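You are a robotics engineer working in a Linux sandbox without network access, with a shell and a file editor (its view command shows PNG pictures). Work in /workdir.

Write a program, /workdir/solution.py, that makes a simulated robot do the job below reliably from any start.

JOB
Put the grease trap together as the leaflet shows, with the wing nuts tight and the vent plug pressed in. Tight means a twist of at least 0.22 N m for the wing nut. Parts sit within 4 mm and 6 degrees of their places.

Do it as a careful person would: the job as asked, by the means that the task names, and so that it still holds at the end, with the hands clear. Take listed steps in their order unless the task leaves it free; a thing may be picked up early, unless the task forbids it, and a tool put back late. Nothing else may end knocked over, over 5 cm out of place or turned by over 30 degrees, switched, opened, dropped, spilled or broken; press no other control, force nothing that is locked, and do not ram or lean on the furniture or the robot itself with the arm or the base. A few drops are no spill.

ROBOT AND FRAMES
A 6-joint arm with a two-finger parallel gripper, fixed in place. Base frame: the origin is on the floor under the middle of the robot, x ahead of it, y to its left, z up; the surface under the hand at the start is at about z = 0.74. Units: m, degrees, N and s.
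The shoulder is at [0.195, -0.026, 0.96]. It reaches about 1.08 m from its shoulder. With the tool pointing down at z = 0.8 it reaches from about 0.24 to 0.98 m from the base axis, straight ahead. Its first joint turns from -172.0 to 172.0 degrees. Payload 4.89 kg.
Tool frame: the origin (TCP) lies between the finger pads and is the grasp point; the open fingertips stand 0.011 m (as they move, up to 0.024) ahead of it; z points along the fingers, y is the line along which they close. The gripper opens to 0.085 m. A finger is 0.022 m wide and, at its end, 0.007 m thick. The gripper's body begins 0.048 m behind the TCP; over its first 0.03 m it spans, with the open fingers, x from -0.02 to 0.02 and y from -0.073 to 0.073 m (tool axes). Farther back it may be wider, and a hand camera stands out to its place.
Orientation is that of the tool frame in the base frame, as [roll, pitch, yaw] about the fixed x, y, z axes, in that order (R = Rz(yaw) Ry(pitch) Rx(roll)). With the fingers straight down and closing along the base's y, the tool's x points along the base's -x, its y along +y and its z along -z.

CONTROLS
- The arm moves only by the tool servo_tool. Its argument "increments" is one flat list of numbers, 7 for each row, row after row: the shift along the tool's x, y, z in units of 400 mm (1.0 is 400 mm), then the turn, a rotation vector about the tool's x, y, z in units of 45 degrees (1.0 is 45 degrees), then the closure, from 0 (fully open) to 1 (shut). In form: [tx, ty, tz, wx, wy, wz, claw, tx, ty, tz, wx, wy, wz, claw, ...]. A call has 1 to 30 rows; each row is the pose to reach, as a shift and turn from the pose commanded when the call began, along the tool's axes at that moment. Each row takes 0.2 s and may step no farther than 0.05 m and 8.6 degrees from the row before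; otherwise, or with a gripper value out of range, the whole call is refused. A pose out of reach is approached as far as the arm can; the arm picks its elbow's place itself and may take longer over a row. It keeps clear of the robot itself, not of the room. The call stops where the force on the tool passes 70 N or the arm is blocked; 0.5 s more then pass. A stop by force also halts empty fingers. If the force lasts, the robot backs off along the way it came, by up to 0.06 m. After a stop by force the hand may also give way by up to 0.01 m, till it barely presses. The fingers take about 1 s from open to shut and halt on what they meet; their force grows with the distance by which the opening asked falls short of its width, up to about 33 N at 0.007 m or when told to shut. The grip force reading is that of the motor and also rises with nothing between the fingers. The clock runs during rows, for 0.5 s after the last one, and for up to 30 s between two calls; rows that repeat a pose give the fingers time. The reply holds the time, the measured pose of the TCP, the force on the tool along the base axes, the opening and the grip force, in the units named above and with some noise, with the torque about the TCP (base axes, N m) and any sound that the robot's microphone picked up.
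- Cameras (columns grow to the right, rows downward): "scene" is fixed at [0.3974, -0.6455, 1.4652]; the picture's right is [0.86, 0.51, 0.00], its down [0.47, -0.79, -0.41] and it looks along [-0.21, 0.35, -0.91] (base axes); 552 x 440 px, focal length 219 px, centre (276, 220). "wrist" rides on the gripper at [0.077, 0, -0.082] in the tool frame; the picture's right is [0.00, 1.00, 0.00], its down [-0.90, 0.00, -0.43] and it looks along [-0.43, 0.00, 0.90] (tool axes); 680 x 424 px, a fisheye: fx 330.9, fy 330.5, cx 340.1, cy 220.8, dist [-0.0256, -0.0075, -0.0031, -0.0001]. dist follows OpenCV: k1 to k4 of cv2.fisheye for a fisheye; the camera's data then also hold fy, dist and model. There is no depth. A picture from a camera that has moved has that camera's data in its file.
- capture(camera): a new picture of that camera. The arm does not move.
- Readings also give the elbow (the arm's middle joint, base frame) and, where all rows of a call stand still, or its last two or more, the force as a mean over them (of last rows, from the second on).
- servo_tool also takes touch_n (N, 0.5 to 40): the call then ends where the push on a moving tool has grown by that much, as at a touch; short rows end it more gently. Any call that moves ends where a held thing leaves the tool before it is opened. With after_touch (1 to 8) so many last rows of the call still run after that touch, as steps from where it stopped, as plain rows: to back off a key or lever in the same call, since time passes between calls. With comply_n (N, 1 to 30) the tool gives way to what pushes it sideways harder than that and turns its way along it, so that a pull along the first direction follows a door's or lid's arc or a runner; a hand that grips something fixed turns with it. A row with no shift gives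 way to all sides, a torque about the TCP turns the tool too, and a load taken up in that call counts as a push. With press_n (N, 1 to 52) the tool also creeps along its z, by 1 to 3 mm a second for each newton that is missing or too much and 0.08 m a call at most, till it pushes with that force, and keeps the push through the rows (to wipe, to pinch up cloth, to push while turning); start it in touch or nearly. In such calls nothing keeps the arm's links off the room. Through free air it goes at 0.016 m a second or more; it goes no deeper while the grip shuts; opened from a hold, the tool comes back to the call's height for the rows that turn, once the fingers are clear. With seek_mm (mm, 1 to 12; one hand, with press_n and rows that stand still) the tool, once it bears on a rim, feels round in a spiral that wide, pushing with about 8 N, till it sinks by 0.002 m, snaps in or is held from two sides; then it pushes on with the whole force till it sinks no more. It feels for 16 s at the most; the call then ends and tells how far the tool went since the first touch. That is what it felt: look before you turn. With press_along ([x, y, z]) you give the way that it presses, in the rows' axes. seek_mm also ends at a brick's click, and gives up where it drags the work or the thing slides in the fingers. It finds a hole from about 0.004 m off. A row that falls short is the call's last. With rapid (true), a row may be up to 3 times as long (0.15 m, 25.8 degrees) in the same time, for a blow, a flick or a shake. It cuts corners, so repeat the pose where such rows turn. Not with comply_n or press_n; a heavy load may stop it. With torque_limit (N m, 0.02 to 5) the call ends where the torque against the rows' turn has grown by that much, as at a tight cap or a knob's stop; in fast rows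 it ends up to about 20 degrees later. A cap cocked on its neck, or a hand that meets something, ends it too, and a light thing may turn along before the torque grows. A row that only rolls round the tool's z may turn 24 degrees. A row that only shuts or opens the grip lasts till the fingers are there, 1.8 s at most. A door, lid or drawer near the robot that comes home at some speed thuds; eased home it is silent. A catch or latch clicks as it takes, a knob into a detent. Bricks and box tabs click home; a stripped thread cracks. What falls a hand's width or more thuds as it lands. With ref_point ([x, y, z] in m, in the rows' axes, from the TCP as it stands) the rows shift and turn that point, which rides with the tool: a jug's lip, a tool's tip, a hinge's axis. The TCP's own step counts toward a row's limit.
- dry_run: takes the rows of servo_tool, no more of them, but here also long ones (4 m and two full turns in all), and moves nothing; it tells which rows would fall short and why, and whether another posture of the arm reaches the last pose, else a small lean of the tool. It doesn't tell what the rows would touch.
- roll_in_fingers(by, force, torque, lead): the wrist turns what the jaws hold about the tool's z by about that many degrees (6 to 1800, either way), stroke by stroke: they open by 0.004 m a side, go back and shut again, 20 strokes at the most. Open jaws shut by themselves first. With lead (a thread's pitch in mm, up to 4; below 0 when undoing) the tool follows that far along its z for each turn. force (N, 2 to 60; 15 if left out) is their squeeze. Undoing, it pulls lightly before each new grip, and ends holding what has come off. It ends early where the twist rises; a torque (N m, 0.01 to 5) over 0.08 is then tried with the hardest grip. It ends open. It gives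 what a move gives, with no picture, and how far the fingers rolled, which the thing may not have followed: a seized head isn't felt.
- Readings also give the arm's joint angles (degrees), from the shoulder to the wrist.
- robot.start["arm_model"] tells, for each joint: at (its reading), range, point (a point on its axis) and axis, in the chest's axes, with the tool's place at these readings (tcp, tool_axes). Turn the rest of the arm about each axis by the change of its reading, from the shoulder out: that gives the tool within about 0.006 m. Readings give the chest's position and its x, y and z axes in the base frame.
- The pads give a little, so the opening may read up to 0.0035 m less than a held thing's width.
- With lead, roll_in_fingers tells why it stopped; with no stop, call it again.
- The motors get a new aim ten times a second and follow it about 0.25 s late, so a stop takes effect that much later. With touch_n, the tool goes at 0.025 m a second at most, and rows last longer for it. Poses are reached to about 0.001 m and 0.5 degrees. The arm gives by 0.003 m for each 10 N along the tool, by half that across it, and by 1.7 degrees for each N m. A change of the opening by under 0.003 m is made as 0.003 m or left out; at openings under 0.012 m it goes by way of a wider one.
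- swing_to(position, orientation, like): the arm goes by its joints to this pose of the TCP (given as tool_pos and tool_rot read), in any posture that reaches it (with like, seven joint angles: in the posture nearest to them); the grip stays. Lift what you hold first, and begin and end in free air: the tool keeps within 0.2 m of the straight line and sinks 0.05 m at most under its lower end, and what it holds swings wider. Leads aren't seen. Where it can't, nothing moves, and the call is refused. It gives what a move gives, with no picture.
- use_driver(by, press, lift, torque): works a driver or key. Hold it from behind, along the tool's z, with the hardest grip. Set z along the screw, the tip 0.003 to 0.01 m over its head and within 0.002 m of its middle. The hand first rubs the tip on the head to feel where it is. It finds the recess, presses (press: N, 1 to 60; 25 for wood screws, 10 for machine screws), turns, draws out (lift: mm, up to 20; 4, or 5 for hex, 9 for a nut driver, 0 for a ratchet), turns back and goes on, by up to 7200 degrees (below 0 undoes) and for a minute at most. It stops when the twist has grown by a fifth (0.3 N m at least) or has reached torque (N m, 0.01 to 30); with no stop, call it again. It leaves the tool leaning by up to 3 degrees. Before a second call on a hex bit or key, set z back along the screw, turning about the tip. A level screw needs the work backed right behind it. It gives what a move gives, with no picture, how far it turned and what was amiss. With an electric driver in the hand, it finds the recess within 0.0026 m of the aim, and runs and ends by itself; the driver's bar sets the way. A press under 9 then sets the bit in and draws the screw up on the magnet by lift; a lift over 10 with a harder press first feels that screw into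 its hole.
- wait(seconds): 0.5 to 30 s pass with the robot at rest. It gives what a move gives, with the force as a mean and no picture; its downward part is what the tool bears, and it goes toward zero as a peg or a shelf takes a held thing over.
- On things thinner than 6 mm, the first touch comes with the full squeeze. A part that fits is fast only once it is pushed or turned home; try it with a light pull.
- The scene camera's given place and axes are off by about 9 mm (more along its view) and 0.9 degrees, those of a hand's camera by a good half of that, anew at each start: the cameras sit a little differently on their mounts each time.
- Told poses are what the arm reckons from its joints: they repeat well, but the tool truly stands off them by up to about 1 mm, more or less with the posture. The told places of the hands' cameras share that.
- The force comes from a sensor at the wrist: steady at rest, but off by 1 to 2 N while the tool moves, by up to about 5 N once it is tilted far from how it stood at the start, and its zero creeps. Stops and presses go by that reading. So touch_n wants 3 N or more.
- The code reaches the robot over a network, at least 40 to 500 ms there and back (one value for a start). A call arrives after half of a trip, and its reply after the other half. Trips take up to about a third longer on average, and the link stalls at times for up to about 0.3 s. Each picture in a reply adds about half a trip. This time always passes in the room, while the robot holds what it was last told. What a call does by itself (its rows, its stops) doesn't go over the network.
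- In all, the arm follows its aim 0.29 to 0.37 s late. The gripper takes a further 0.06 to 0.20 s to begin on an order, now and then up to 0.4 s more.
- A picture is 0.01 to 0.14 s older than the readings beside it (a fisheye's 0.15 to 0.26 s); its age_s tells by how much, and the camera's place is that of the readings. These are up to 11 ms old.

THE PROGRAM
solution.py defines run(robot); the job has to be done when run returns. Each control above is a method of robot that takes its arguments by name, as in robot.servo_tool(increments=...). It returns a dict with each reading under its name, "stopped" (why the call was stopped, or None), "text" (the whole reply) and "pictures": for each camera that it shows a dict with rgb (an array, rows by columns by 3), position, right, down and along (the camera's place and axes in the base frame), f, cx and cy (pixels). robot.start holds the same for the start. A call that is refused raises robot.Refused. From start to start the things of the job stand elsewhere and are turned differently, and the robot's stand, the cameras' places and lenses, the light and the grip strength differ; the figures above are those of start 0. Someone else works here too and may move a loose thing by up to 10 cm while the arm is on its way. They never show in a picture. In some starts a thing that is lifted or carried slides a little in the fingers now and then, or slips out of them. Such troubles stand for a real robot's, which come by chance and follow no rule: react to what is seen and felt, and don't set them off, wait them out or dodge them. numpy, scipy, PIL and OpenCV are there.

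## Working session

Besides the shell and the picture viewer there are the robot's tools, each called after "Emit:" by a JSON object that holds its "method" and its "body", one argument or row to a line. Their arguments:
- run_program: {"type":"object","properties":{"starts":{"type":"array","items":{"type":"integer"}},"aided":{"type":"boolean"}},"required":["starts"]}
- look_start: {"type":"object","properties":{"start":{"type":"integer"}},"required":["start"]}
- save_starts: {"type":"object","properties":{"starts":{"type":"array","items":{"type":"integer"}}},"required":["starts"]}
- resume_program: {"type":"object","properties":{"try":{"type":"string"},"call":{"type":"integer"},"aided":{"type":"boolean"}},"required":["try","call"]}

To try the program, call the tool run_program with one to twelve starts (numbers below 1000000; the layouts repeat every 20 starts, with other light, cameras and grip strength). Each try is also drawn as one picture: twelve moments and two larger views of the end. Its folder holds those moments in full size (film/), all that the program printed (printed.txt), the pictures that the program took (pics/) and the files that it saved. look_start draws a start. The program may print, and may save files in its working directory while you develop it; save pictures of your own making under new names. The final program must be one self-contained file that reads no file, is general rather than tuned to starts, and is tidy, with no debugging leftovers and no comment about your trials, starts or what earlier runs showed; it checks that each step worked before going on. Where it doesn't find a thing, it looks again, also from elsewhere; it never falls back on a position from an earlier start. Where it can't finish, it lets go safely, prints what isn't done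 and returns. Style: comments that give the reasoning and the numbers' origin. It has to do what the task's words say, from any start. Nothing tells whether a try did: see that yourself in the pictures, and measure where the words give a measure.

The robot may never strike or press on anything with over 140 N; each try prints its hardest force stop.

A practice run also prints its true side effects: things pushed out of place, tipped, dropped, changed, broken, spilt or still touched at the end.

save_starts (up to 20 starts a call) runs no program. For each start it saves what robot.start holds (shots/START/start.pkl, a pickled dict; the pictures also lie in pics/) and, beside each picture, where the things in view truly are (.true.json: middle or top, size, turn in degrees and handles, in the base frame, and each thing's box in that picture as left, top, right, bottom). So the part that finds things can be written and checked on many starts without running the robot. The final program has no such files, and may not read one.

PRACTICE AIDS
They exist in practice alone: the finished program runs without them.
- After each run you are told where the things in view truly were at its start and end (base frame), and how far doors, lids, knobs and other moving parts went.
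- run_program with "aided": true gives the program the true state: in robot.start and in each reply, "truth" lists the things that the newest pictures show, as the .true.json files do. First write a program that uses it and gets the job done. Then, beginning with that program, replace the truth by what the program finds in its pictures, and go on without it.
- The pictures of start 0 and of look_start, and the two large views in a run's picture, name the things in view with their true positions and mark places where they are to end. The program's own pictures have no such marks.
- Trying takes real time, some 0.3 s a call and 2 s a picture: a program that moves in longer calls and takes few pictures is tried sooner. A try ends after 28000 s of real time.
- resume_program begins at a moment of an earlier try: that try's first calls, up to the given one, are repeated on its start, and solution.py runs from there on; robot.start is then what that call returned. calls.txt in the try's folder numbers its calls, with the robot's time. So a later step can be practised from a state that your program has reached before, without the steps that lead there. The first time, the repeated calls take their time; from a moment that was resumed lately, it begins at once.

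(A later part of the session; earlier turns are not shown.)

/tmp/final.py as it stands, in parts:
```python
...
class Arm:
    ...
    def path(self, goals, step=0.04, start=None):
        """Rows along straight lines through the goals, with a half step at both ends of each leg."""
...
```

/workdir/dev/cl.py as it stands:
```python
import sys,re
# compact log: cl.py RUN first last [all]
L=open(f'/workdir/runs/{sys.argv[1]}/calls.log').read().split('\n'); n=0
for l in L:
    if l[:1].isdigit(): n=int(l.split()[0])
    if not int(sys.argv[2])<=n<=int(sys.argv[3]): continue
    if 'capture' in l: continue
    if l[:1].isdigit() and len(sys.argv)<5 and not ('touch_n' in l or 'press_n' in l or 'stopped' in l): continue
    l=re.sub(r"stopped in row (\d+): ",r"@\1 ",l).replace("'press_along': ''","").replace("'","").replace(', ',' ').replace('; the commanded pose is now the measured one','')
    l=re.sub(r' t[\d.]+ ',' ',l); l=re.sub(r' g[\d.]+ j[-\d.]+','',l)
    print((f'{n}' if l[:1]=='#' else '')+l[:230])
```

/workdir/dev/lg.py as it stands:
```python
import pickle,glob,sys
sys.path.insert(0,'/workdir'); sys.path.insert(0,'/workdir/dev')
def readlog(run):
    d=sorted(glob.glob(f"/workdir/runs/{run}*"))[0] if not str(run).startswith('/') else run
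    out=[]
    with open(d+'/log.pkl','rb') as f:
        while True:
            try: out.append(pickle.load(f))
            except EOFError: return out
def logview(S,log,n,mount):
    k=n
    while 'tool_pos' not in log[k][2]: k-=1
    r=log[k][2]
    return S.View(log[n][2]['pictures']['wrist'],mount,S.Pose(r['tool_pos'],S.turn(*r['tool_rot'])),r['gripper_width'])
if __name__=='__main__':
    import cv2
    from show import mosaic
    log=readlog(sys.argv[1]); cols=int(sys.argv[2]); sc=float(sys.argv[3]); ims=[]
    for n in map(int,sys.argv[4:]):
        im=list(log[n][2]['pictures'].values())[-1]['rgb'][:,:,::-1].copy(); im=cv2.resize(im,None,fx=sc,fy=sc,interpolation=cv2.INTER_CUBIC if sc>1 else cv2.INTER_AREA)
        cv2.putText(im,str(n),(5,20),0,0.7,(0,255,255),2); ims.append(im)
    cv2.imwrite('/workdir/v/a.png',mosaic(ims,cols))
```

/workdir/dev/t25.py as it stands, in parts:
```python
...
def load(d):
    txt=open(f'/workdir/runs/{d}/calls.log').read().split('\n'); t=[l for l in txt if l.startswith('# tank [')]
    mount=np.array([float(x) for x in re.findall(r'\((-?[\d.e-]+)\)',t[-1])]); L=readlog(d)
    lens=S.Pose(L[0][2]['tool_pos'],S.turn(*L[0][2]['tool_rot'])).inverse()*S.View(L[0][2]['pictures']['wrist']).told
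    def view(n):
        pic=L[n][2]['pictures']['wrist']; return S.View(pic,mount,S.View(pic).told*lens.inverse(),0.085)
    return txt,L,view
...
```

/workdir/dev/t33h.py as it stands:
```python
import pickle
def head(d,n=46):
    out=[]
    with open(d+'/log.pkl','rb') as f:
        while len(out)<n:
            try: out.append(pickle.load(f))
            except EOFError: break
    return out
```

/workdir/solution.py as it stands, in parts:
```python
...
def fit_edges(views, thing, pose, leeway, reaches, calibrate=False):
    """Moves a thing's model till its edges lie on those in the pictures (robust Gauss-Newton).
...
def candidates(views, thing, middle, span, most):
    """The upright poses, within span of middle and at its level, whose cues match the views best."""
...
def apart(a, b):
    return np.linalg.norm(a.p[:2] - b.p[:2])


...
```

View /workdir/v/a.png

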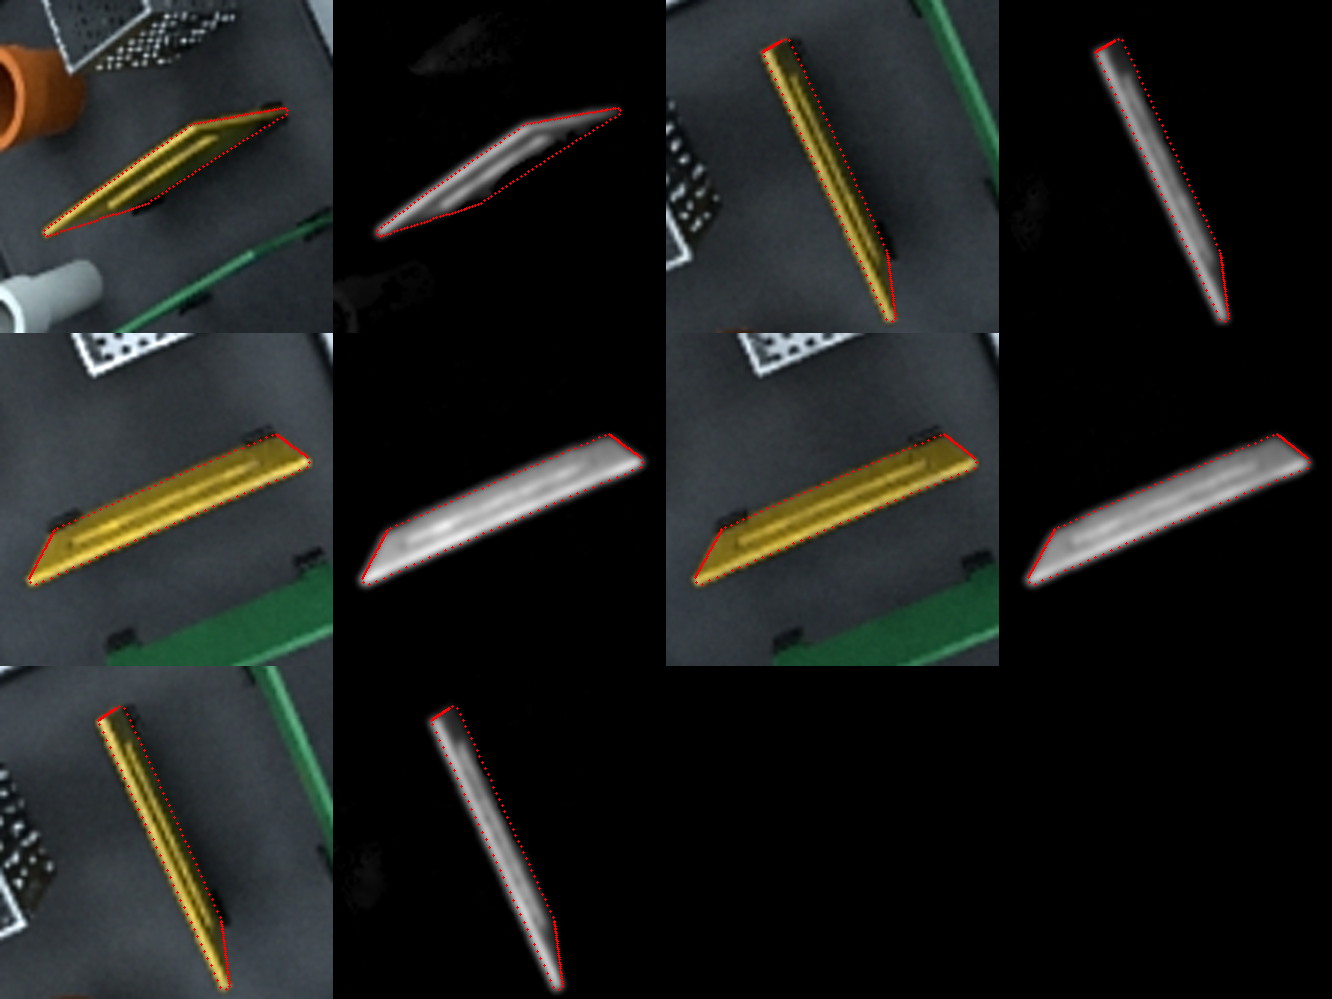

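```bash
cd /workdir/dev; python3 cl.py 019_start86 36 80 | cut -c1-210
```

```text
36# matches green baffle [([667.9 326.0 838.7 | 0.11 -0.00 140.65] (0.72) 138)]
36# plan green baffle cost 5.9 tilt 0 j6 56
38# near [667.9 326.0 838.7 | 0.11 -0.00 140.65] [668.2 326.4 837.4 | -0.12 0.00 -39.41] 0 0 0.99 138
40 r14 {touch_n: 5} p[0.6688 0.3266 0.8407] [-179.8 0.1 140.7] F[0.4 0.2 0.2] M0.02 w0.0204 
42# gripped [0.0 0.0 -1.1 | 0.00 -0.04 0.00] 0.0
44 r17  p[0.5116 0.5325 1.0034] [-179.9 -0.1 130.4] F[0.39 0.58 0.24] M0.01 w0.0 @16 the held thing left the tool
44# TROUBLE the arm was stopped: @16 the held thing left the tool
48 r30 {touch_n: 5} p[0.5121 0.5327 0.9448] [180.0 -0.1 130.4] F[0.8 0.1 0.7] M0.02 w0.0 
49 r30 {touch_n: 5} p[0.5121 0.5332 0.9191] [-179.9 -0.2 130.4] F[0.8 0.8 2.1] M0.02 w0.0 @16 TOUCH
49# feel green baffle 50.4
49# TROUBLE the green baffle isnt seated
50# plan green baffle cost 6.5 tilt 0 j6 88
53 r13 {touch_n: 5} p[0.5125 0.5324 0.8984] [-179.9 -0.1 130.4] F[0.6 0.3 0.9] M0.01 w0.0199 
55# gripped [2.2 0.0 17.4 | 0.00 7.17 0.00] 0.0
59 r22 {touch_n: 5} p[0.6877 0.3496 0.8793] [-179.7 -0.1 -39.4] F[0.9 0.6 1.3] M0.01 w0.0029 @7 TOUCH
60 r8 {press_n: 15 } p[0.6897 0.3495 0.8781] [-179.6 -0.1 -39.4] F[1.93 -1.54 12.26] M0.03 w0.0029 
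60# stood [2.0 -1.5 -37.5 | 0.40 0.10 -0.01]
62 r14 {touch_n: 5} p[0.6878 0.3497 0.8325] [-179.8 -0.1 -39.4] F[0.3 0.0 0.6] M0.01 w0.0101 
64# gripped [0.1 0.0 -6.9 | 0.00 -0.59 0.00] 0.0
68# slide [-0.0 0.0 -0.2 | 0.00 0.12 0.00]
68# follow False [0.2 -0.2 0.0 | 0.00 0.00 0.11] 0.98 184 ([0.2 -0.2 0.0 | 0.00 0.00 0.12] (0.98) 184)
70 r4 {touch_n: 5} p[0.5101 0.5344 0.9458] [180.0 0.0 130.4] F[0.2 0.5 0.5] M0.01 w0.0029 
73 r30 {touch_n: 5} p[0.5102 0.5351 0.8583] [180.0 0.0 130.4] F[0.0 0.4 0.8] M0.02 w0.0029 
74 r13 {touch_n: 5} p[0.5102 0.5351 0.844] [180.0 0.0 130.4] F[0.3 0.5 1.0] M0.0 w0.0029 @8 TOUCH
74# down 0 [-0.3 0.2 4.3 | 0.00 0.10 -0.13]
77 r12 {touch_n: 5} p[0.512 0.5325 0.8805] [180.0 0.0 130.4] F[-0.7 0.1 1.2] M0.0 w0.0 @5 TOUCH
78 r8 {press_n: 8 } p[0.5122 0.5327 0.8802] [179.9 0.0 130.5] F[-1.16 -0.65 6.86] M0.03 w0.0 
78# feel green baffle 11.5
78# TROUBLE the green baffle isnt seated
79# plan green baffle cost 7.1 tilt 0 j6 88
```

```bash
cd /workdir/dev; python3 cl.py 019_start90 318 372 | cut -c1-250
```

```text
319# tight 0.340 idle 0.040
320# plan wing nut cost 2.7 tilt 0 j6 -13
322# matches wing nut [([484.8 187.4 752.6 | 0.00 0.00 20.56] (0.81) 70) ([485.9 185.8 748.8 | 131.40 0.31 19.04] (0.86) 56) ([485.4 186.5 750.8 | 135.62 -0.08 19.29] (0.86) 56)]
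324# matches wing nut [([484.4 188.7 755.4 | 0.00 0.00 20.44] (0.85) 143) ([486.3 185.7 748.4 | 129.86 0.27 19.09] (0.47) 113) ([485.6 186.5 750.7 | 135.30 0.18 18.73] (0.5) 113) ([486.3 184.9 746.8 | 131.08 0.28 19.23] (0.49) 114) (
324# plan wing nut cost 2.8 tilt 0 j6 -13
324# plan wing nut cost 2.8 tilt 0 j6 -13
326# near [484.4 188.7 755.4 | 0.00 0.00 20.44] [484.2 188.9 755.9 | 0.00 0.00 20.04] 0 0 0.76 76
328 r12 {touch_n: 5} p[0.4842 0.1893 0.7761] [-179.8 -0.1 -159.8] F[0.6 -1.0 0.3] M0.03 w0.0307 @12 TOUCH
330# TROUBLE the fingers missed the wing nut
331# plan wing nut cost 2.8 tilt 0 j6 -13
333# matches wing nut [([483.9 187.7 752.3 | 0.00 0.00 20.03] (0.86) 70) ([484.2 185.5 748.7 | 91.83 -0.18 32.51] (0.41) 59) ([484.9 186.3 748.8 | 129.47 0.31 18.65] (0.84) 56) ([484.5 187.1 751.1 | 134.17 -0.15 18.64] (0.82) 56)]
333# plan wing nut cost 2.7 tilt 0 j6 -13
333# plan wing nut cost 2.7 tilt 0 j6 -13
335# near [483.9 187.7 752.3 | 0.00 0.00 20.03] [483.4 189.5 756.2 | 0.00 0.00 19.69] 0 0 0.75 71
337 r10 {touch_n: 5} p[0.4838 0.1891 0.776] [179.9 0.3 -160.2] F[0.2 -0.2 1.1] M0.03 w0.0303 @10 TOUCH
339# TROUBLE the fingers missed the wing nut
340# plan wing nut cost 2.7 tilt 0 j6 -13
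342# matches wing nut [([483.6 187.6 752.3 | 0.00 0.00 20.51] (0.8) 70) ([484.5 185.9 748.4 | 130.65 0.28 19.12] (0.89) 56) ([484.1 186.8 750.5 | 134.08 -0.12 19.22] (0.91) 56)]
344# matches wing nut [([483.2 189.2 755.8 | 0.00 0.00 20.00] (0.8) 143) ([484.6 185.3 747.1 | 130.19 0.22 19.60] (0.56) 113) ([484.3 186.2 750.1 | 136.92 -0.06 19.21] (0.46) 113) ([484.5 185.2 747.1 | 129.74 0.18 19.83] (0.56) 113) 
344# plan wing nut cost 2.7 tilt 0 j6 -13
344# plan wing nut cost 2.7 tilt 0 j6 -13
346# near [483.2 189.2 755.8 | 0.00 0.00 20.00] [483.0 189.4 756.2 | 0.00 0.00 19.86] 0 0 0.78 76
348 r12 {touch_n: 5} p[0.4828 0.1892 0.7761] [180.0 0.0 -160.1] F[0.3 -1.1 1.2] M0.04 w0.03 @12 TOUCH
350# TROUBLE the fingers missed the wing nut
351# plan wing nut cost 2.7 tilt 0 j6 -13
353# matches wing nut [([483.1 188.2 752.6 | 0.00 0.00 19.81] (0.8) 70) ([483.0 189.8 748.4 | 91.76 0.04 19.05] (0.42) 59) ([484.0 186.5 748.8 | 129.96 0.28 19.04] (0.88) 56) ([483.6 187.4 751.1 | 134.12 -0.11 19.37] (0.89) 56)]
355# matches wing nut [([482.5 189.6 755.8 | 0.00 0.00 20.02] (0.85) 143) ([484.3 186.0 747.8 | 129.45 0.23 19.41] (0.5) 113) ([484.0 186.5 749.2 | 134.56 -0.10 19.43] (0.5) 113) ([484.3 186.0 747.8 | 129.45 0.23 19.41] (0.5) 113) ([
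355# plan wing nut cost 2.7 tilt 0 j6 -13
355# plan wing nut cost 2.7 tilt 0 j6 -13
357# near [482.5 189.6 755.8 | 0.00 0.00 20.02] [482.3 189.7 755.9 | 0.00 0.00 20.12] 0 0 0.78 76
359 r12 {touch_n: 5} p[0.4826 0.1895 0.777] [-180.0 -0.1 -160.1] F[0.9 -0.1 1.2] M0.04 w0.03 @12 TOUCH
359# TROUBLE the fingers met something on the way down to the wing nut
360# plan wing nut cost 25.9 tilt 30 j6 164
362# matches wing nut [([482.8 187.7 752.4 | 0.00 0.00 20.44] (0.8) 70) ([483.6 185.7 748.1 | 130.10 0.23 19.50] (0.8) 56) ([483.3 186.7 750.4 | 134.68 -0.10 19.38] (0.8) 56)]
364# matches wing nut [([482.2 189.5 756.2 | 0.00 0.00 20.37] (0.83) 143) ([483.5 185.4 747.5 | 129.15 0.16 20.02] (0.5) 113) ([483.6 186.0 749.4 | 136.13 -0.07 19.35] (0.46) 113) ([483.5 185.4 747.5 | 129.15 0.16 20.02] (0.5) 113) (
364# plan wing nut cost 18.5 tilt 30 j6 164
364# plan wing nut cost 18.5 tilt 30 j6 164
367# near [482.2 189.5 756.2 | 0.00 0.00 20.37] [482.5 190.0 756.8 | 0.00 0.00 -160.08] 0 0 0.71 82
369 r12 {touch_n: 5} p[0.4738 0.1866 0.7716] [-179.8 -29.9 19.8] F[0.6 -1.2 1.0] M0.14 w0.0296 
371# TROUBLE the wing nut sits badly between the fingers
372# plan wing nut cost 18.5 tilt 30 j6 164
```

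```bash
cd /workdir/dev; python3 cl.py 019_start90 325 331 a | cut -c1-200;  python3 cl.py 019_start90 368 371 a | cut -c1-200; python3 lg.py 019_start90 2 1 322 324 326 367; cp ../v/a.png ../v/b.png; python3 cl.py 019_start84 326 360 | grep -v "plan\|matches" | cut -c1-200; python3 cl.py 019_start82 325 375 | grep -v "plan\|matches" | cut -c1-200
```

```text
325 r10  p[0.4847 0.1894 0.8051] [-179.9 -0.1 -159.7] F[0.4 0.07 0.32] M0.06 w0.0303 
326# near [484.4 188.7 755.4 | 0.00 0.00 20.44] [484.2 188.9 755.9 | 0.00 0.00 20.04] 0 0 0.76 76
327 r3  p[0.4846 0.1894 0.8052] [-179.9 -0.1 -159.7] F[0.09 -0.01 0.62] M0.06 w0.0303 
328 r12 {touch_n: 5} p[0.4842 0.1893 0.7761] [-179.8 -0.1 -159.8] F[0.6 -1.0 0.3] M0.03 w0.0307 @12 TOUCH
329 r2  p[0.4843 0.1892 0.7806] [-179.9 -0.1 -160.3] F[-0.22 -1.43 8.11] M0.01 w0.0041 
330 r2  p[0.4843 0.1892 0.7806] [-179.9 -0.1 -160.3] F[0.72 -0.34 0.29] M0.02 w0.03 
330# TROUBLE the fingers missed the wing nut
331 r16  p[0.484 0.1892 0.9259] [-179.9 -0.1 -160.3] F[0.1 -0.2 0.4] M0.03 w0.03 
331# plan wing nut cost 2.8 tilt 0 j6 -13
368 r3  p[0.474 0.1867 0.8035] [-179.8 -29.9 19.8] F[0.68 -1.14 0.57] M0.1 w0.0296 
369 r12 {touch_n: 5} p[0.4738 0.1866 0.7716] [-179.8 -29.9 19.8] F[0.6 -1.2 1.0] M0.14 w0.0296 
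370 r2  p[0.4741 0.1859 0.7733] [180.0 -30.1 19.3] F[0.29 -2.58 4.45] M-0.24 w0.017 
371 r2  p[0.474 0.1861 0.7734] [180.0 -30.2 19.4] F[0.31 -0.53 1.22] M0.12 w0.0296 
371# TROUBLE the wing nut sits badly between the fingers
326# tight 0.360 idle -0.010
333# near [525.1 -71.9 754.9 | 0.00 0.00 31.70] [524.9 -71.5 756.1 | 0.00 0.00 31.30] 0 0 0.81 78
335 r12 {touch_n: 5} p[0.525 -0.0716 0.7773] [-180.0 -0.3 -148.9] F[0.4 0.0 1.1] M0.01 w0.0304 @12 TOUCH
335# TROUBLE the fingers met something on the way down to the wing nut
343# near [525.0 -71.7 755.7 | 0.00 0.00 32.02] [525.0 -71.8 755.2 | 0.00 0.00 -148.99] 0 0 0.83 78
345 r12 {touch_n: 5} p[0.5253 -0.0719 0.7775] [-179.9 0.2 30.8] F[0.4 -0.6 1.2] M-0.01 w0.0304 @12 TOUCH
345# TROUBLE the fingers met something on the way down to the wing nut
352# near [525.6 -71.8 755.1 | 0.00 0.00 31.82] [524.8 -71.4 756.7 | 0.00 0.00 31.53] 0 0 0.92 80
354 r12 {touch_n: 5} p[0.5325 -0.0664 0.7729] [-179.9 -30.0 -148.4] F[1.2 2.7 1.1] M0.09 w0.0304 
356#   in hand 0.72 36
356# gripped [-0.0 -0.3 0.7 | 0.00 0.00 -0.00] 0.72
359#   in hand 0.69 36
359# slide [0.0 0.2 1.7 | 0.00 0.00 -0.00]
359# follow False [0.4 -0.2 0.0 | 0.00 0.00 -0.05] 0.83 69 ([-40.2 -0.2 0.0 | 0.00 0.00 179.90] (0.37) 117)
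326# tight 0.360 idle -0.050
331# near [358.7 507.4 752.7 | 0.00 0.00 82.79] [359.1 507.5 752.3 | 0.00 0.00 83.54] 0 0 0.91 76
333 r12 {touch_n: 5} p[0.3597 0.5136 0.7798] [179.8 -20.0 -96.7] F[0.5 0.2 1.3] M-0.08 w0.0295 @10 TOUCH
333# TROUBLE the fingers met something on the way down to the wing nut
338# near [358.4 507.7 752.9 | 0.00 0.00 82.14] [359.4 507.6 751.4 | 0.00 0.00 -96.69] 0 0 0.86 66
340 r13 {touch_n: 5} p[0.3602 0.5108 0.7791] [180.0 10.0 83.1] F[-0.1 0.0 1.1] M-0.05 w0.0295 @11 TOUCH
340# TROUBLE the fingers met something on the way down to the wing nut
345# near [358.1 507.6 752.8 | 0.00 0.00 84.27] [359.3 508.0 750.9 | 0.00 0.00 83.33] 0 0 0.92 80
347 r13 {touch_n: 5} p[0.3603 0.5137 0.7797] [179.9 -20.0 -96.9] F[0.2 -0.8 0.4] M-0.06 w0.0295 @10 TOUCH
347# TROUBLE the fingers met something on the way down to the wing nut
355# near [359.2 507.9 751.2 | 0.00 0.00 83.98] [359.4 507.2 751.1 | 0.00 0.00 -96.06] 0 0 0.84 69
357 r12 {touch_n: 5} p[0.3603 0.5103 0.7791] [-179.8 10.1 83.8] F[0.5 0.0 0.7] M-0.04 w0.0308 @11 TOUCH
357# TROUBLE the fingers met something on the way down to the wing nut
362# aside cost 2.6  [359.3 507.8 751.1 | 0.00 0.00 82.64] [356.5 508.1 766.7 | 180.00 10.00 172.64] [0.0 0.0 0.0 | 180.00 0.00 180.00] tilt after 10
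364 r30 {touch_n: 5} p[0.3566 0.5077 0.9119] [-179.9 9.9 172.4] F[0.3 1.2 1.8] M-0.06 w0.0524 
365 r30 {touch_n: 5} p[0.3564 0.5074 0.8221] [-179.9 9.9 172.4] F[0.0 1.1 0.8] M-0.06 w0.0524 
366 r9 {touch_n: 5} p[0.3565 0.5075 0.7964] [-179.9 9.9 172.4] F[0.3 0.6 1.3] M-0.06 w0.0524 
368 r11 {touch_n: 5} p[0.3568 0.508 0.7754] [-180.0 9.8 172.4] F[-0.1 -0.3 2.5] M-0.03 w0.0524 @11 TOUCH
372 r30 {touch_n: 5} p[0.6875 0.267 0.9098] [180.0 0.0 180.0] F[0.0 0.4 0.2] M-0.02 w0.0112 
373 r30 {touch_n: 5} p[0.6876 0.2663 0.8209] [180.0 0.0 180.0] F[-0.9 0.2 0.4] M-0.05 w0.0112 
374 r15 {touch_n: 5} p[0.6872 0.2661 0.7845] [180.0 0.0 180.0] F[-0.2 0.2 0.7] M-0.05 w0.0112 @15 TOUCH
```

View /workdir/v/b.png

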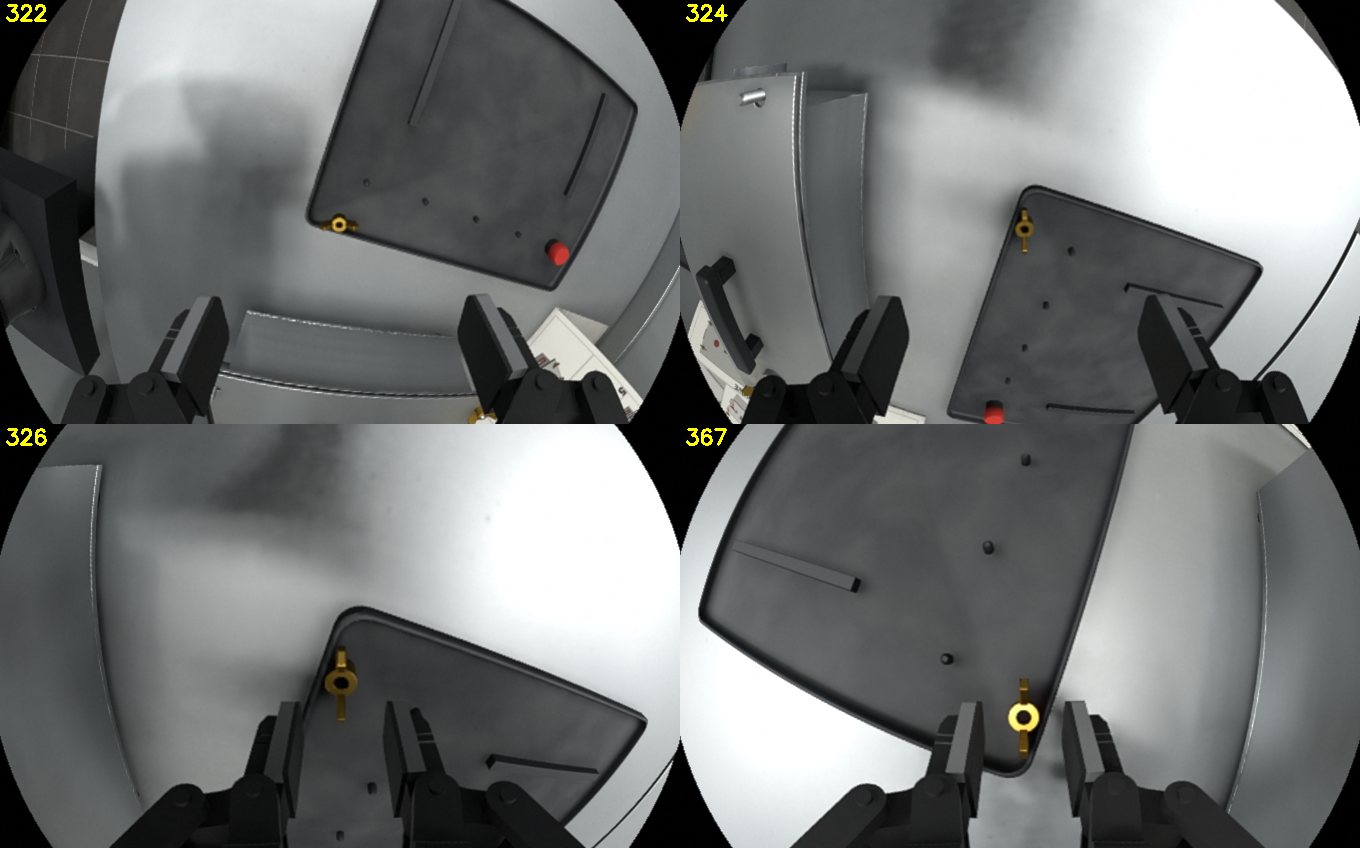

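```bash
cd /workdir/dev; python3 - <<'E'
import glob,re,os
tot=0
for d in sorted(glob.glob('/workdir/runs/0*')):
    b=int(os.path.basename(d)[:3])
    if b<9 or b in (13,14,15,17,18) or not os.path.exists(d+'/calls.log'): continue
    tot+=1; part=None; tg=None; t=0; p=None
    for l in open(d+'/calls.log'):
        m=re.match(r'(\d+) t([\d.]+) .*? p\[(.*?)\]',l)
        if m: t=float(m[2]); p=[float(x) for x in m[3].split(',')]
        if l.startswith('# plan'): part=l[7:].split(' cost')[0]
        if l.startswith('# gripped'): tg,pg=t,p
        if 'held thing left' in l and m and tg and t-tg<40: print(os.path.basename(d),m[1],part,'dt %.1f'%(t-tg),'dz %.0f'%((p[2]-pg[2])*1e3),'dxy %.0f'%(1e3*((p[0]-pg[0])**2+(p[1]-pg[1])**2)**.5))
print(tot)
E
python3 - <<'E'
import json,glob
seen=set()
for s in range(20):
    for f in glob.glob(f'/workdir/shots/{s}/pics/*.true.json'):
        for t in json.load(open(f))['things']:
            if 'tray' in t['name']: seen.add((tuple(t['size']),tuple(t['foot_top_z'])))
print(seen)
E
cat x5.py
```

```text
011_start4 81 strainer basket dt 2.8 dz 20 dxy 0
011_start6 124 outlet pipe dt 4.3 dz 162 dxy 3
011_start8 23 yellow baffle dt 2.0 dz 20 dxy 0
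012_start33 51 green baffle dt 3.8 dz 144 dxy 0
012_start33 125 strainer basket dt 3.9 dz 161 dxy 8
012_start33 136 strainer basket dt 2.4 dz 19 dxy 0
016_start51 190 wing nut dt 5.7 dz 160 dxy 177
016_start53 50 green baffle dt 20.3 dz 47 dxy 275
019_start85 236 wing nut dt 1.8 dz 20 dxy 0
019_start86 44 green baffle dt 6.4 dz 163 dxy 259
64
{((0.27, 0.33, 0.016), (0.74, 0.756)), ((0.27, 0.33, 0.024), (0.74, 0.764))}

# practice only: baffles that have slid, swung or dropped, to try the recovery
def run(robot):
    rng = np.random.default_rng(int(abs(robot.start['pictures']['wrist']['rgb'].sum()) % 100000))
    job = Job(robot); arm, bench = job.arm, job.bench
    take, line_up, todo = job.take, job.line_up, []
    def bad_take(part, pose, grasp):
        take(part, pose, grasp)
        if todo and todo[0][0] == 'slide':
            _, slide, swing = todo.pop(); home = arm.aim.raised(-20 * MM)
            arm.lower(home.p[2]); arm.grip(10 * MM); arm.move(home.raised(slide * MM) * Pose([0, 0, 0.017]) * Pose(R=turn(y=swing)) * Pose([0, 0, -0.017])); arm.grip(0); arm.move(arm.aim.raised(20 * MM), step=5 * MM)
            _say('SLID', slide, swing)
    def bad_line_up(seat):
        line_up(seat)
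        if todo and todo[0][0] == 'drop':
            _, off = todo.pop(); arm.move(arm.aim.shifted(off * MM * (bench.tank * seat).R[:, 0]).raised(-0.035)); arm.grip(16 * MM); arm.grip(0); _say('DROP', off)
    job.take, job.line_up = bad_take, bad_line_up
    bench.survey()
    for part, seat in STEPS[:3]:
        k = rng.uniform()
        todo[:] = [('drop', rng.choice([-5, -3, 3, 5]))] if k < 0.33 else [('slide', rng.uniform(5, 18), rng.choice([0, 0, 0, 1.5, -1.5, 4, -4]))]
        try:
            job.install(part, seat); _say('DONE', part.name)
        except Trouble as e:
            _say('TROUBLE!!', part.name, e); break
    job.finish(); arm.look()
```

```bash
cd /workdir/dev; python3 - <<'E'
import glob,re,os,collections,numpy as np
W=collections.defaultdict(list)
for d in sorted(glob.glob('/workdir/runs/01[269]*')):
    part=None
    for l in open(d+'/calls.log'):
        m=re.search(r' w([\d.]+) g',l)
        if m: w=float(m[1])
        if l.startswith('# plan'): part=l[7:].split(' cost')[0]
        if l.startswith('# gripped'): W[part].append(w*1e3)
for k,v in W.items(): print(k,len(v),np.percentile(v,[0,5,50,95,100]).round(1))
E
sed -n '/def lies_badly/,/def holding/p' p6_job.py | grep -v DBG | head -5; cat t27.py | head -30
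```

```text
vent plug 29 [23.4 23.5 24.  24.1 24.2]
wing nut 123 [13.1 13.1 13.2 13.3 14.4]
lid 31 [15.8 15.8 16.  16.1 16.1]
inlet pipe 31 [34.3 34.3 35.6 36.  36.1]
outlet pipe 31 [34.3 34.4 35.2 36.  36. ]
skimming cup 31 [54.1 54.3 54.8 55.  55. ]
strainer basket 33 [55.9 55.9 56.  56.2 56.2]
blue baffle 32 [2.6 2.7 2.8 2.9 3. ]
yellow baffle 35 [2.6 2.7 2.8 2.9 3. ]
green baffle 44 [2.6 2.7 2.9 2.9 3. ]
    def lies_badly(self, part, place, seat):
        """Whether the part has tipped over, or is a small one that leaves the hand no room for its proper grip."""
        if part.long or place.tilt > 45:
            return place.tilt > 45
        pose, grasp, _ = self.plan(part, place, seat)
import glob,re,sys,collections,numpy as np
D=collections.defaultdict(list); M=collections.defaultdict(list); O=collections.defaultdict(list)
for d in sorted(sum((glob.glob(f'/workdir/runs/{p}*') for p in sys.argv[1:]),[])):
    L=open(d+'/calls.log').read().replace('np.float64','').split('\n'); part=None; n=0
    for i,l in enumerate(L):
        if l[:1].isdigit(): n=int(l.split()[0])
        if l.startswith('# plan'): part=re.match(r'# plan (.*) cost',l).group(1)
        if l.startswith('# near'):
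            a=l.split(']')[-1].split(); t=L[i+1]
            if 'truth-est' in t and not re.search(r'tilt \d est',t): continue
            D[part].append((float(a[2]),d[-11:],n))
        if l.startswith('# lid '): O['lid on'].append((float(l.split(']')[-1].split()[0]),d[-11:],n))
        if l.startswith('# tank ['): O['tank'].append((float(l.split(']')[1].split()[0]),d[-11:],n))
        if l.startswith('# tank above'):
            m=re.search(r"\]', \(?([\d.]+)",l)
            if m: O['above'].append((float(m.group(1)),d[-11:],n))
        if l.startswith('# facing'):
            a=l.split(); O['facing '+a[2]].append((round(abs(float(a[-1])-float(a[-2])),2),d[-11:],n))
for k,v in {**D,**O}.items():
    v.sort(); print(k,len(v),'median',v[len(v)//2][0],v[:5])
```

```bash
cd /workdir/dev; cat > t39.py <<'E'
import sys, numpy as np, glob, os, re, collections, pickle
sys.path.insert(0,'/workdir'); sys.path.insert(0,'/workdir/dev')
import solution as S
from lg import logview
from t33h import head
from multiprocessing import Pool
S._say=lambda *a:None
def one(d):
    log=head(d,30); caps=[n for n,(name,kw,_) in enumerate(log) if name=='capture' and kw['camera']=='wrist']
    l=[l for l in open(d+'/calls.log') if l.startswith('# tank [')][0]
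    tank=np.array([float(x) for x in l.split('[')[1].split()[:3]])/1000; mount=np.array(eval('['+l.split('[')[2]))
    vs=[logview(S,log,n,mount) for n in caps[:7]]; out={}
    for part in dict(S.STEPS):
        cs=S.candidates(vs,part,np.r_[tank[:2],part.level],0.62,12 if part is S.NUT else 4)
        F=[S.fit_edges(vs,part,c,part.leeway,S.FINE) for c in cs]; R=[S.fit_edges(vs,part,c,part.leeway,S.ROUGH) for c in cs]
        res=[]
        for fits in F,R,F+R:
            keep=[]
            for f in sorted(fits,key=lambda f:-f.support):
                if f.count>20 and all(S.apart(f.pose,k.pose)>0.02 for k in keep): keep.append(f)
            n=4 if part is S.NUT else 1; s=[k.support for k in keep]+[0]*5; res.append((s[n-1],s[n]))
        out[part.name]=res
    return os.path.basename(d),out
runs=[d for d in sorted(glob.glob('/workdir/runs/01[69]*')) if not d.endswith('58')]
with Pool(2) as p: res=p.map(one,runs)
for name in res[0][1]:
    print(name)
    for k,lab in enumerate(('fine','rough','both')):
        t=sorted(r[name][k][0] for _,r in res); f=sorted(r[name][k][1] for _,r in res)
        print('   ',lab,'true',np.round(t[:4],2),'false',np.round(f[-4:],2))
E
timeout 570 python3 t39.py
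```

```text
yellow baffle
    fine true [0.34 0.59 0.72 0.78] false [0.54 0.55 0.55 0.73]
    rough true [0.75 0.77 0.78 0.79] false [0.53 0.54 0.55 0.74]
    both true [0.75 0.77 0.78 0.79] false [0.55 0.55 0.55 0.74]
green baffle
    fine true [0.66 0.72 0.72 0.73] false [0.46 0.53 0.55 0.59]
    rough true [0.65 0.7  0.72 0.73] false [0.44 0.45 0.46 0.56]
    both true [0.66 0.72 0.72 0.74] false [0.46 0.53 0.56 0.59]
blue baffle
    fine true [0.65 0.79 0.84 0.85] false [0.48 0.48 0.49 0.56]
    rough true [0.79 0.79 0.84 0.85] false [0.49 0.49 0.49 0.57]
    both true [0.79 0.79 0.84 0.85] false [0.49 0.49 0.49 0.57]
strainer basket
    fine true [0.94 0.96 0.96 0.96] false [0.5  0.5  0.51 0.52]
    rough true [0.94 0.96 0.96 0.96] false [0.51 0.51 0.51 0.53]
    both true [0.94 0.96 0.96 0.96] false [0.51 0.51 0.52 0.53]
skimming cup
    fine true [0.82 0.89 0.9  0.9 ] false [0.21 0.21 0.23 0.27]
    rough true [0.82 0.89 0.9  0.9 ] false [0.25 0.25 0.26 0.32]
    both true [0.82 0.89 0.9  0.9 ] false [0.25 0.25 0.27 0.32]
outlet pipe
    fine true [0.97 0.97 0.98 0.98] false [0.52 0.53 0.53 0.53]
    rough true [0.97 0.98 0.98 0.98] false [0.99 0.99 1.   1.  ]
    both true [0.97 0.98 0.98 0.98] false [0.99 0.99 1.   1.  ]
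inlet pipe
    fine true [0.99 0.99 0.99 0.99] false [0.46 0.52 0.53 0.55]
    rough true [0.99 0.99 0.99 0.99] false [0.99 0.99 0.99 0.99]
    both true [0.99 0.99 0.99 0.99] false [0.99 0.99 0.99 0.99]
lid
    fine true [0.68 0.75 0.78 0.78] false [0.51 0.56 0.6  0.6 ]
    rough true [0.68 0.75 0.78 0.78] false [0.51 0.56 0.56 0.6 ]
    both true [0.68 0.75 0.78 0.78] false [0.51 0.56 0.6  0.6 ]
wing nut
    fine true [0.55 0.57 0.6  0.61] false [0.42 0.43 0.44 0.45]
    rough true [0.56 0.58 0.6  0.61] false [0.43 0.44 0.44 0.45]
    both true [0.56 0.58 0.6  0.61] false [0.43 0.44 0.45 0.45]
vent plug
    fine true [0.84 0.88 0.9  0.91] false [0.45 0.47 0.57 0.74]
    rough true [0.84 0.88 0.9  0.91] false [0.47 0.51 0.56 0.66]
    both true [0.84 0.88 0.9  0.91] false [0.47 0.51 0.57 0.74]
```

```bash
cd /workdir/dev; grep -h "matches outlet" ../runs/01[69]*/calls.log | sed "s/ 0.00 0.00 0.00//g; s/'//g" | awk 'NF>14' | cut -c1-190 | tail -12; python3 - <<'E'
import glob,re,collections,numpy as np,sys
sys.path.insert(0,'/workdir'); import solution as S
lv={p.name:p.level*1e3 for p,_ in S.STEPS}; D=collections.defaultdict(list)
for f in glob.glob('/workdir/runs/01[269]*/calls.log'):
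    part=None
    for l in open(f):
        if l.startswith('# plan'): part=l[7:].split(' cost')[0]
        if l.startswith('# near'): D[part].append(float(l.split('[')[1].split()[2])-lv[part])
for k,v in D.items(): print(k,np.percentile(v,[0,5,50,95,100]).round(1))
E
```

```text
# matches outlet pipe [([673.6 -630.2 828.8 |], (0.98), 64), ([734.0 -604.3 824.7 |], (0.44), 64)]
# matches outlet pipe [([705.5 -473.1 827.4 |], (0.99), 192), ([969.5 -192.0 826.6 |], (0.54), 192), ([989.3 -207.3 830.0 |], (0.49), 118)]
# matches outlet pipe [([705.3 -473.6 828.9 |], (1.0), 64), ([823.2 -535.2 764.5 | 78.03 -0.58 -2.31], (0.49), 164)]
# matches outlet pipe [([735.4 218.9 827.6 |], (0.98), 192), ([680.4 678.8 826.0 |], (0.41), 180)]
# matches outlet pipe [([720.2 -608.1 827.9 |], (1.0), 192), ([961.9 -243.9 828.1 |], (0.42), 195), ([605.3 -499.3 828.9 |], (0.41), 192), ([792.8 -583.6 816.8 |], (0.46), 192)]
# matches outlet pipe [([720.1 -608.7 829.1 |], (1.0), 64), ([852.3 -642.1 759.0 | 85.32 0.02 15.69], (0.41), 158)]
# matches outlet pipe [([584.6 -362.9 827.2 |], (0.98), 192), ([447.9 -249.9 831.8 |], (0.43), 192), ([838.5 -104.4 826.1 |], (0.46), 233)]
# matches outlet pipe [([584.6 -363.4 828.6 |], (0.98), 64), ([703.6 -405.7 767.5 | 81.98 -0.04 10.68], (0.41), 164)]
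# matches outlet pipe [([713.0 -436.7 828.3 |], (0.98), 64), ([828.5 -493.7 760.5 | 88.13 0.08 1.44], (0.47), 165)]
# matches outlet pipe [([594.3 -373.3 827.4 |], (0.99), 192), ([470.0 -247.1 832.2 |], (0.45), 192)]
# matches outlet pipe [([593.8 -373.7 828.8 |], (1.0), 64), ([715.6 -429.6 753.3 | 89.96 0.08 3.53], (0.57), 166)]
# matches outlet pipe [([788.7 271.7 827.1 |], (0.98), 192), ([673.9 767.2 826.6 |], (0.51), 192), ([595.3 315.3 829.7 |], (0.4), 192)]
yellow baffle [-0.5 -0.4 -0.2  0.1  0.2]
green baffle [-0.5 -0.4 -0.1  0.   0.5]
blue baffle [-0.5 -0.4 -0.1  0.1  0.4]
strainer basket [-1.1 -1.  -0.4  0.2  0.5]
skimming cup [-0.8 -0.7 -0.5 -0.1  0. ]
outlet pipe [0.3 0.3 0.6 1.2 1.3]
inlet pipe [-1.1 -0.9 -0.2  0.6  1.2]
lid [0.3 2.3 3.3 4.  4.7]
wing nut [-3.4 -2.4 -0.9  2.2  2.9]
vent plug [-2.3 -2.3 -1.9 -1.6 -1.3]
```

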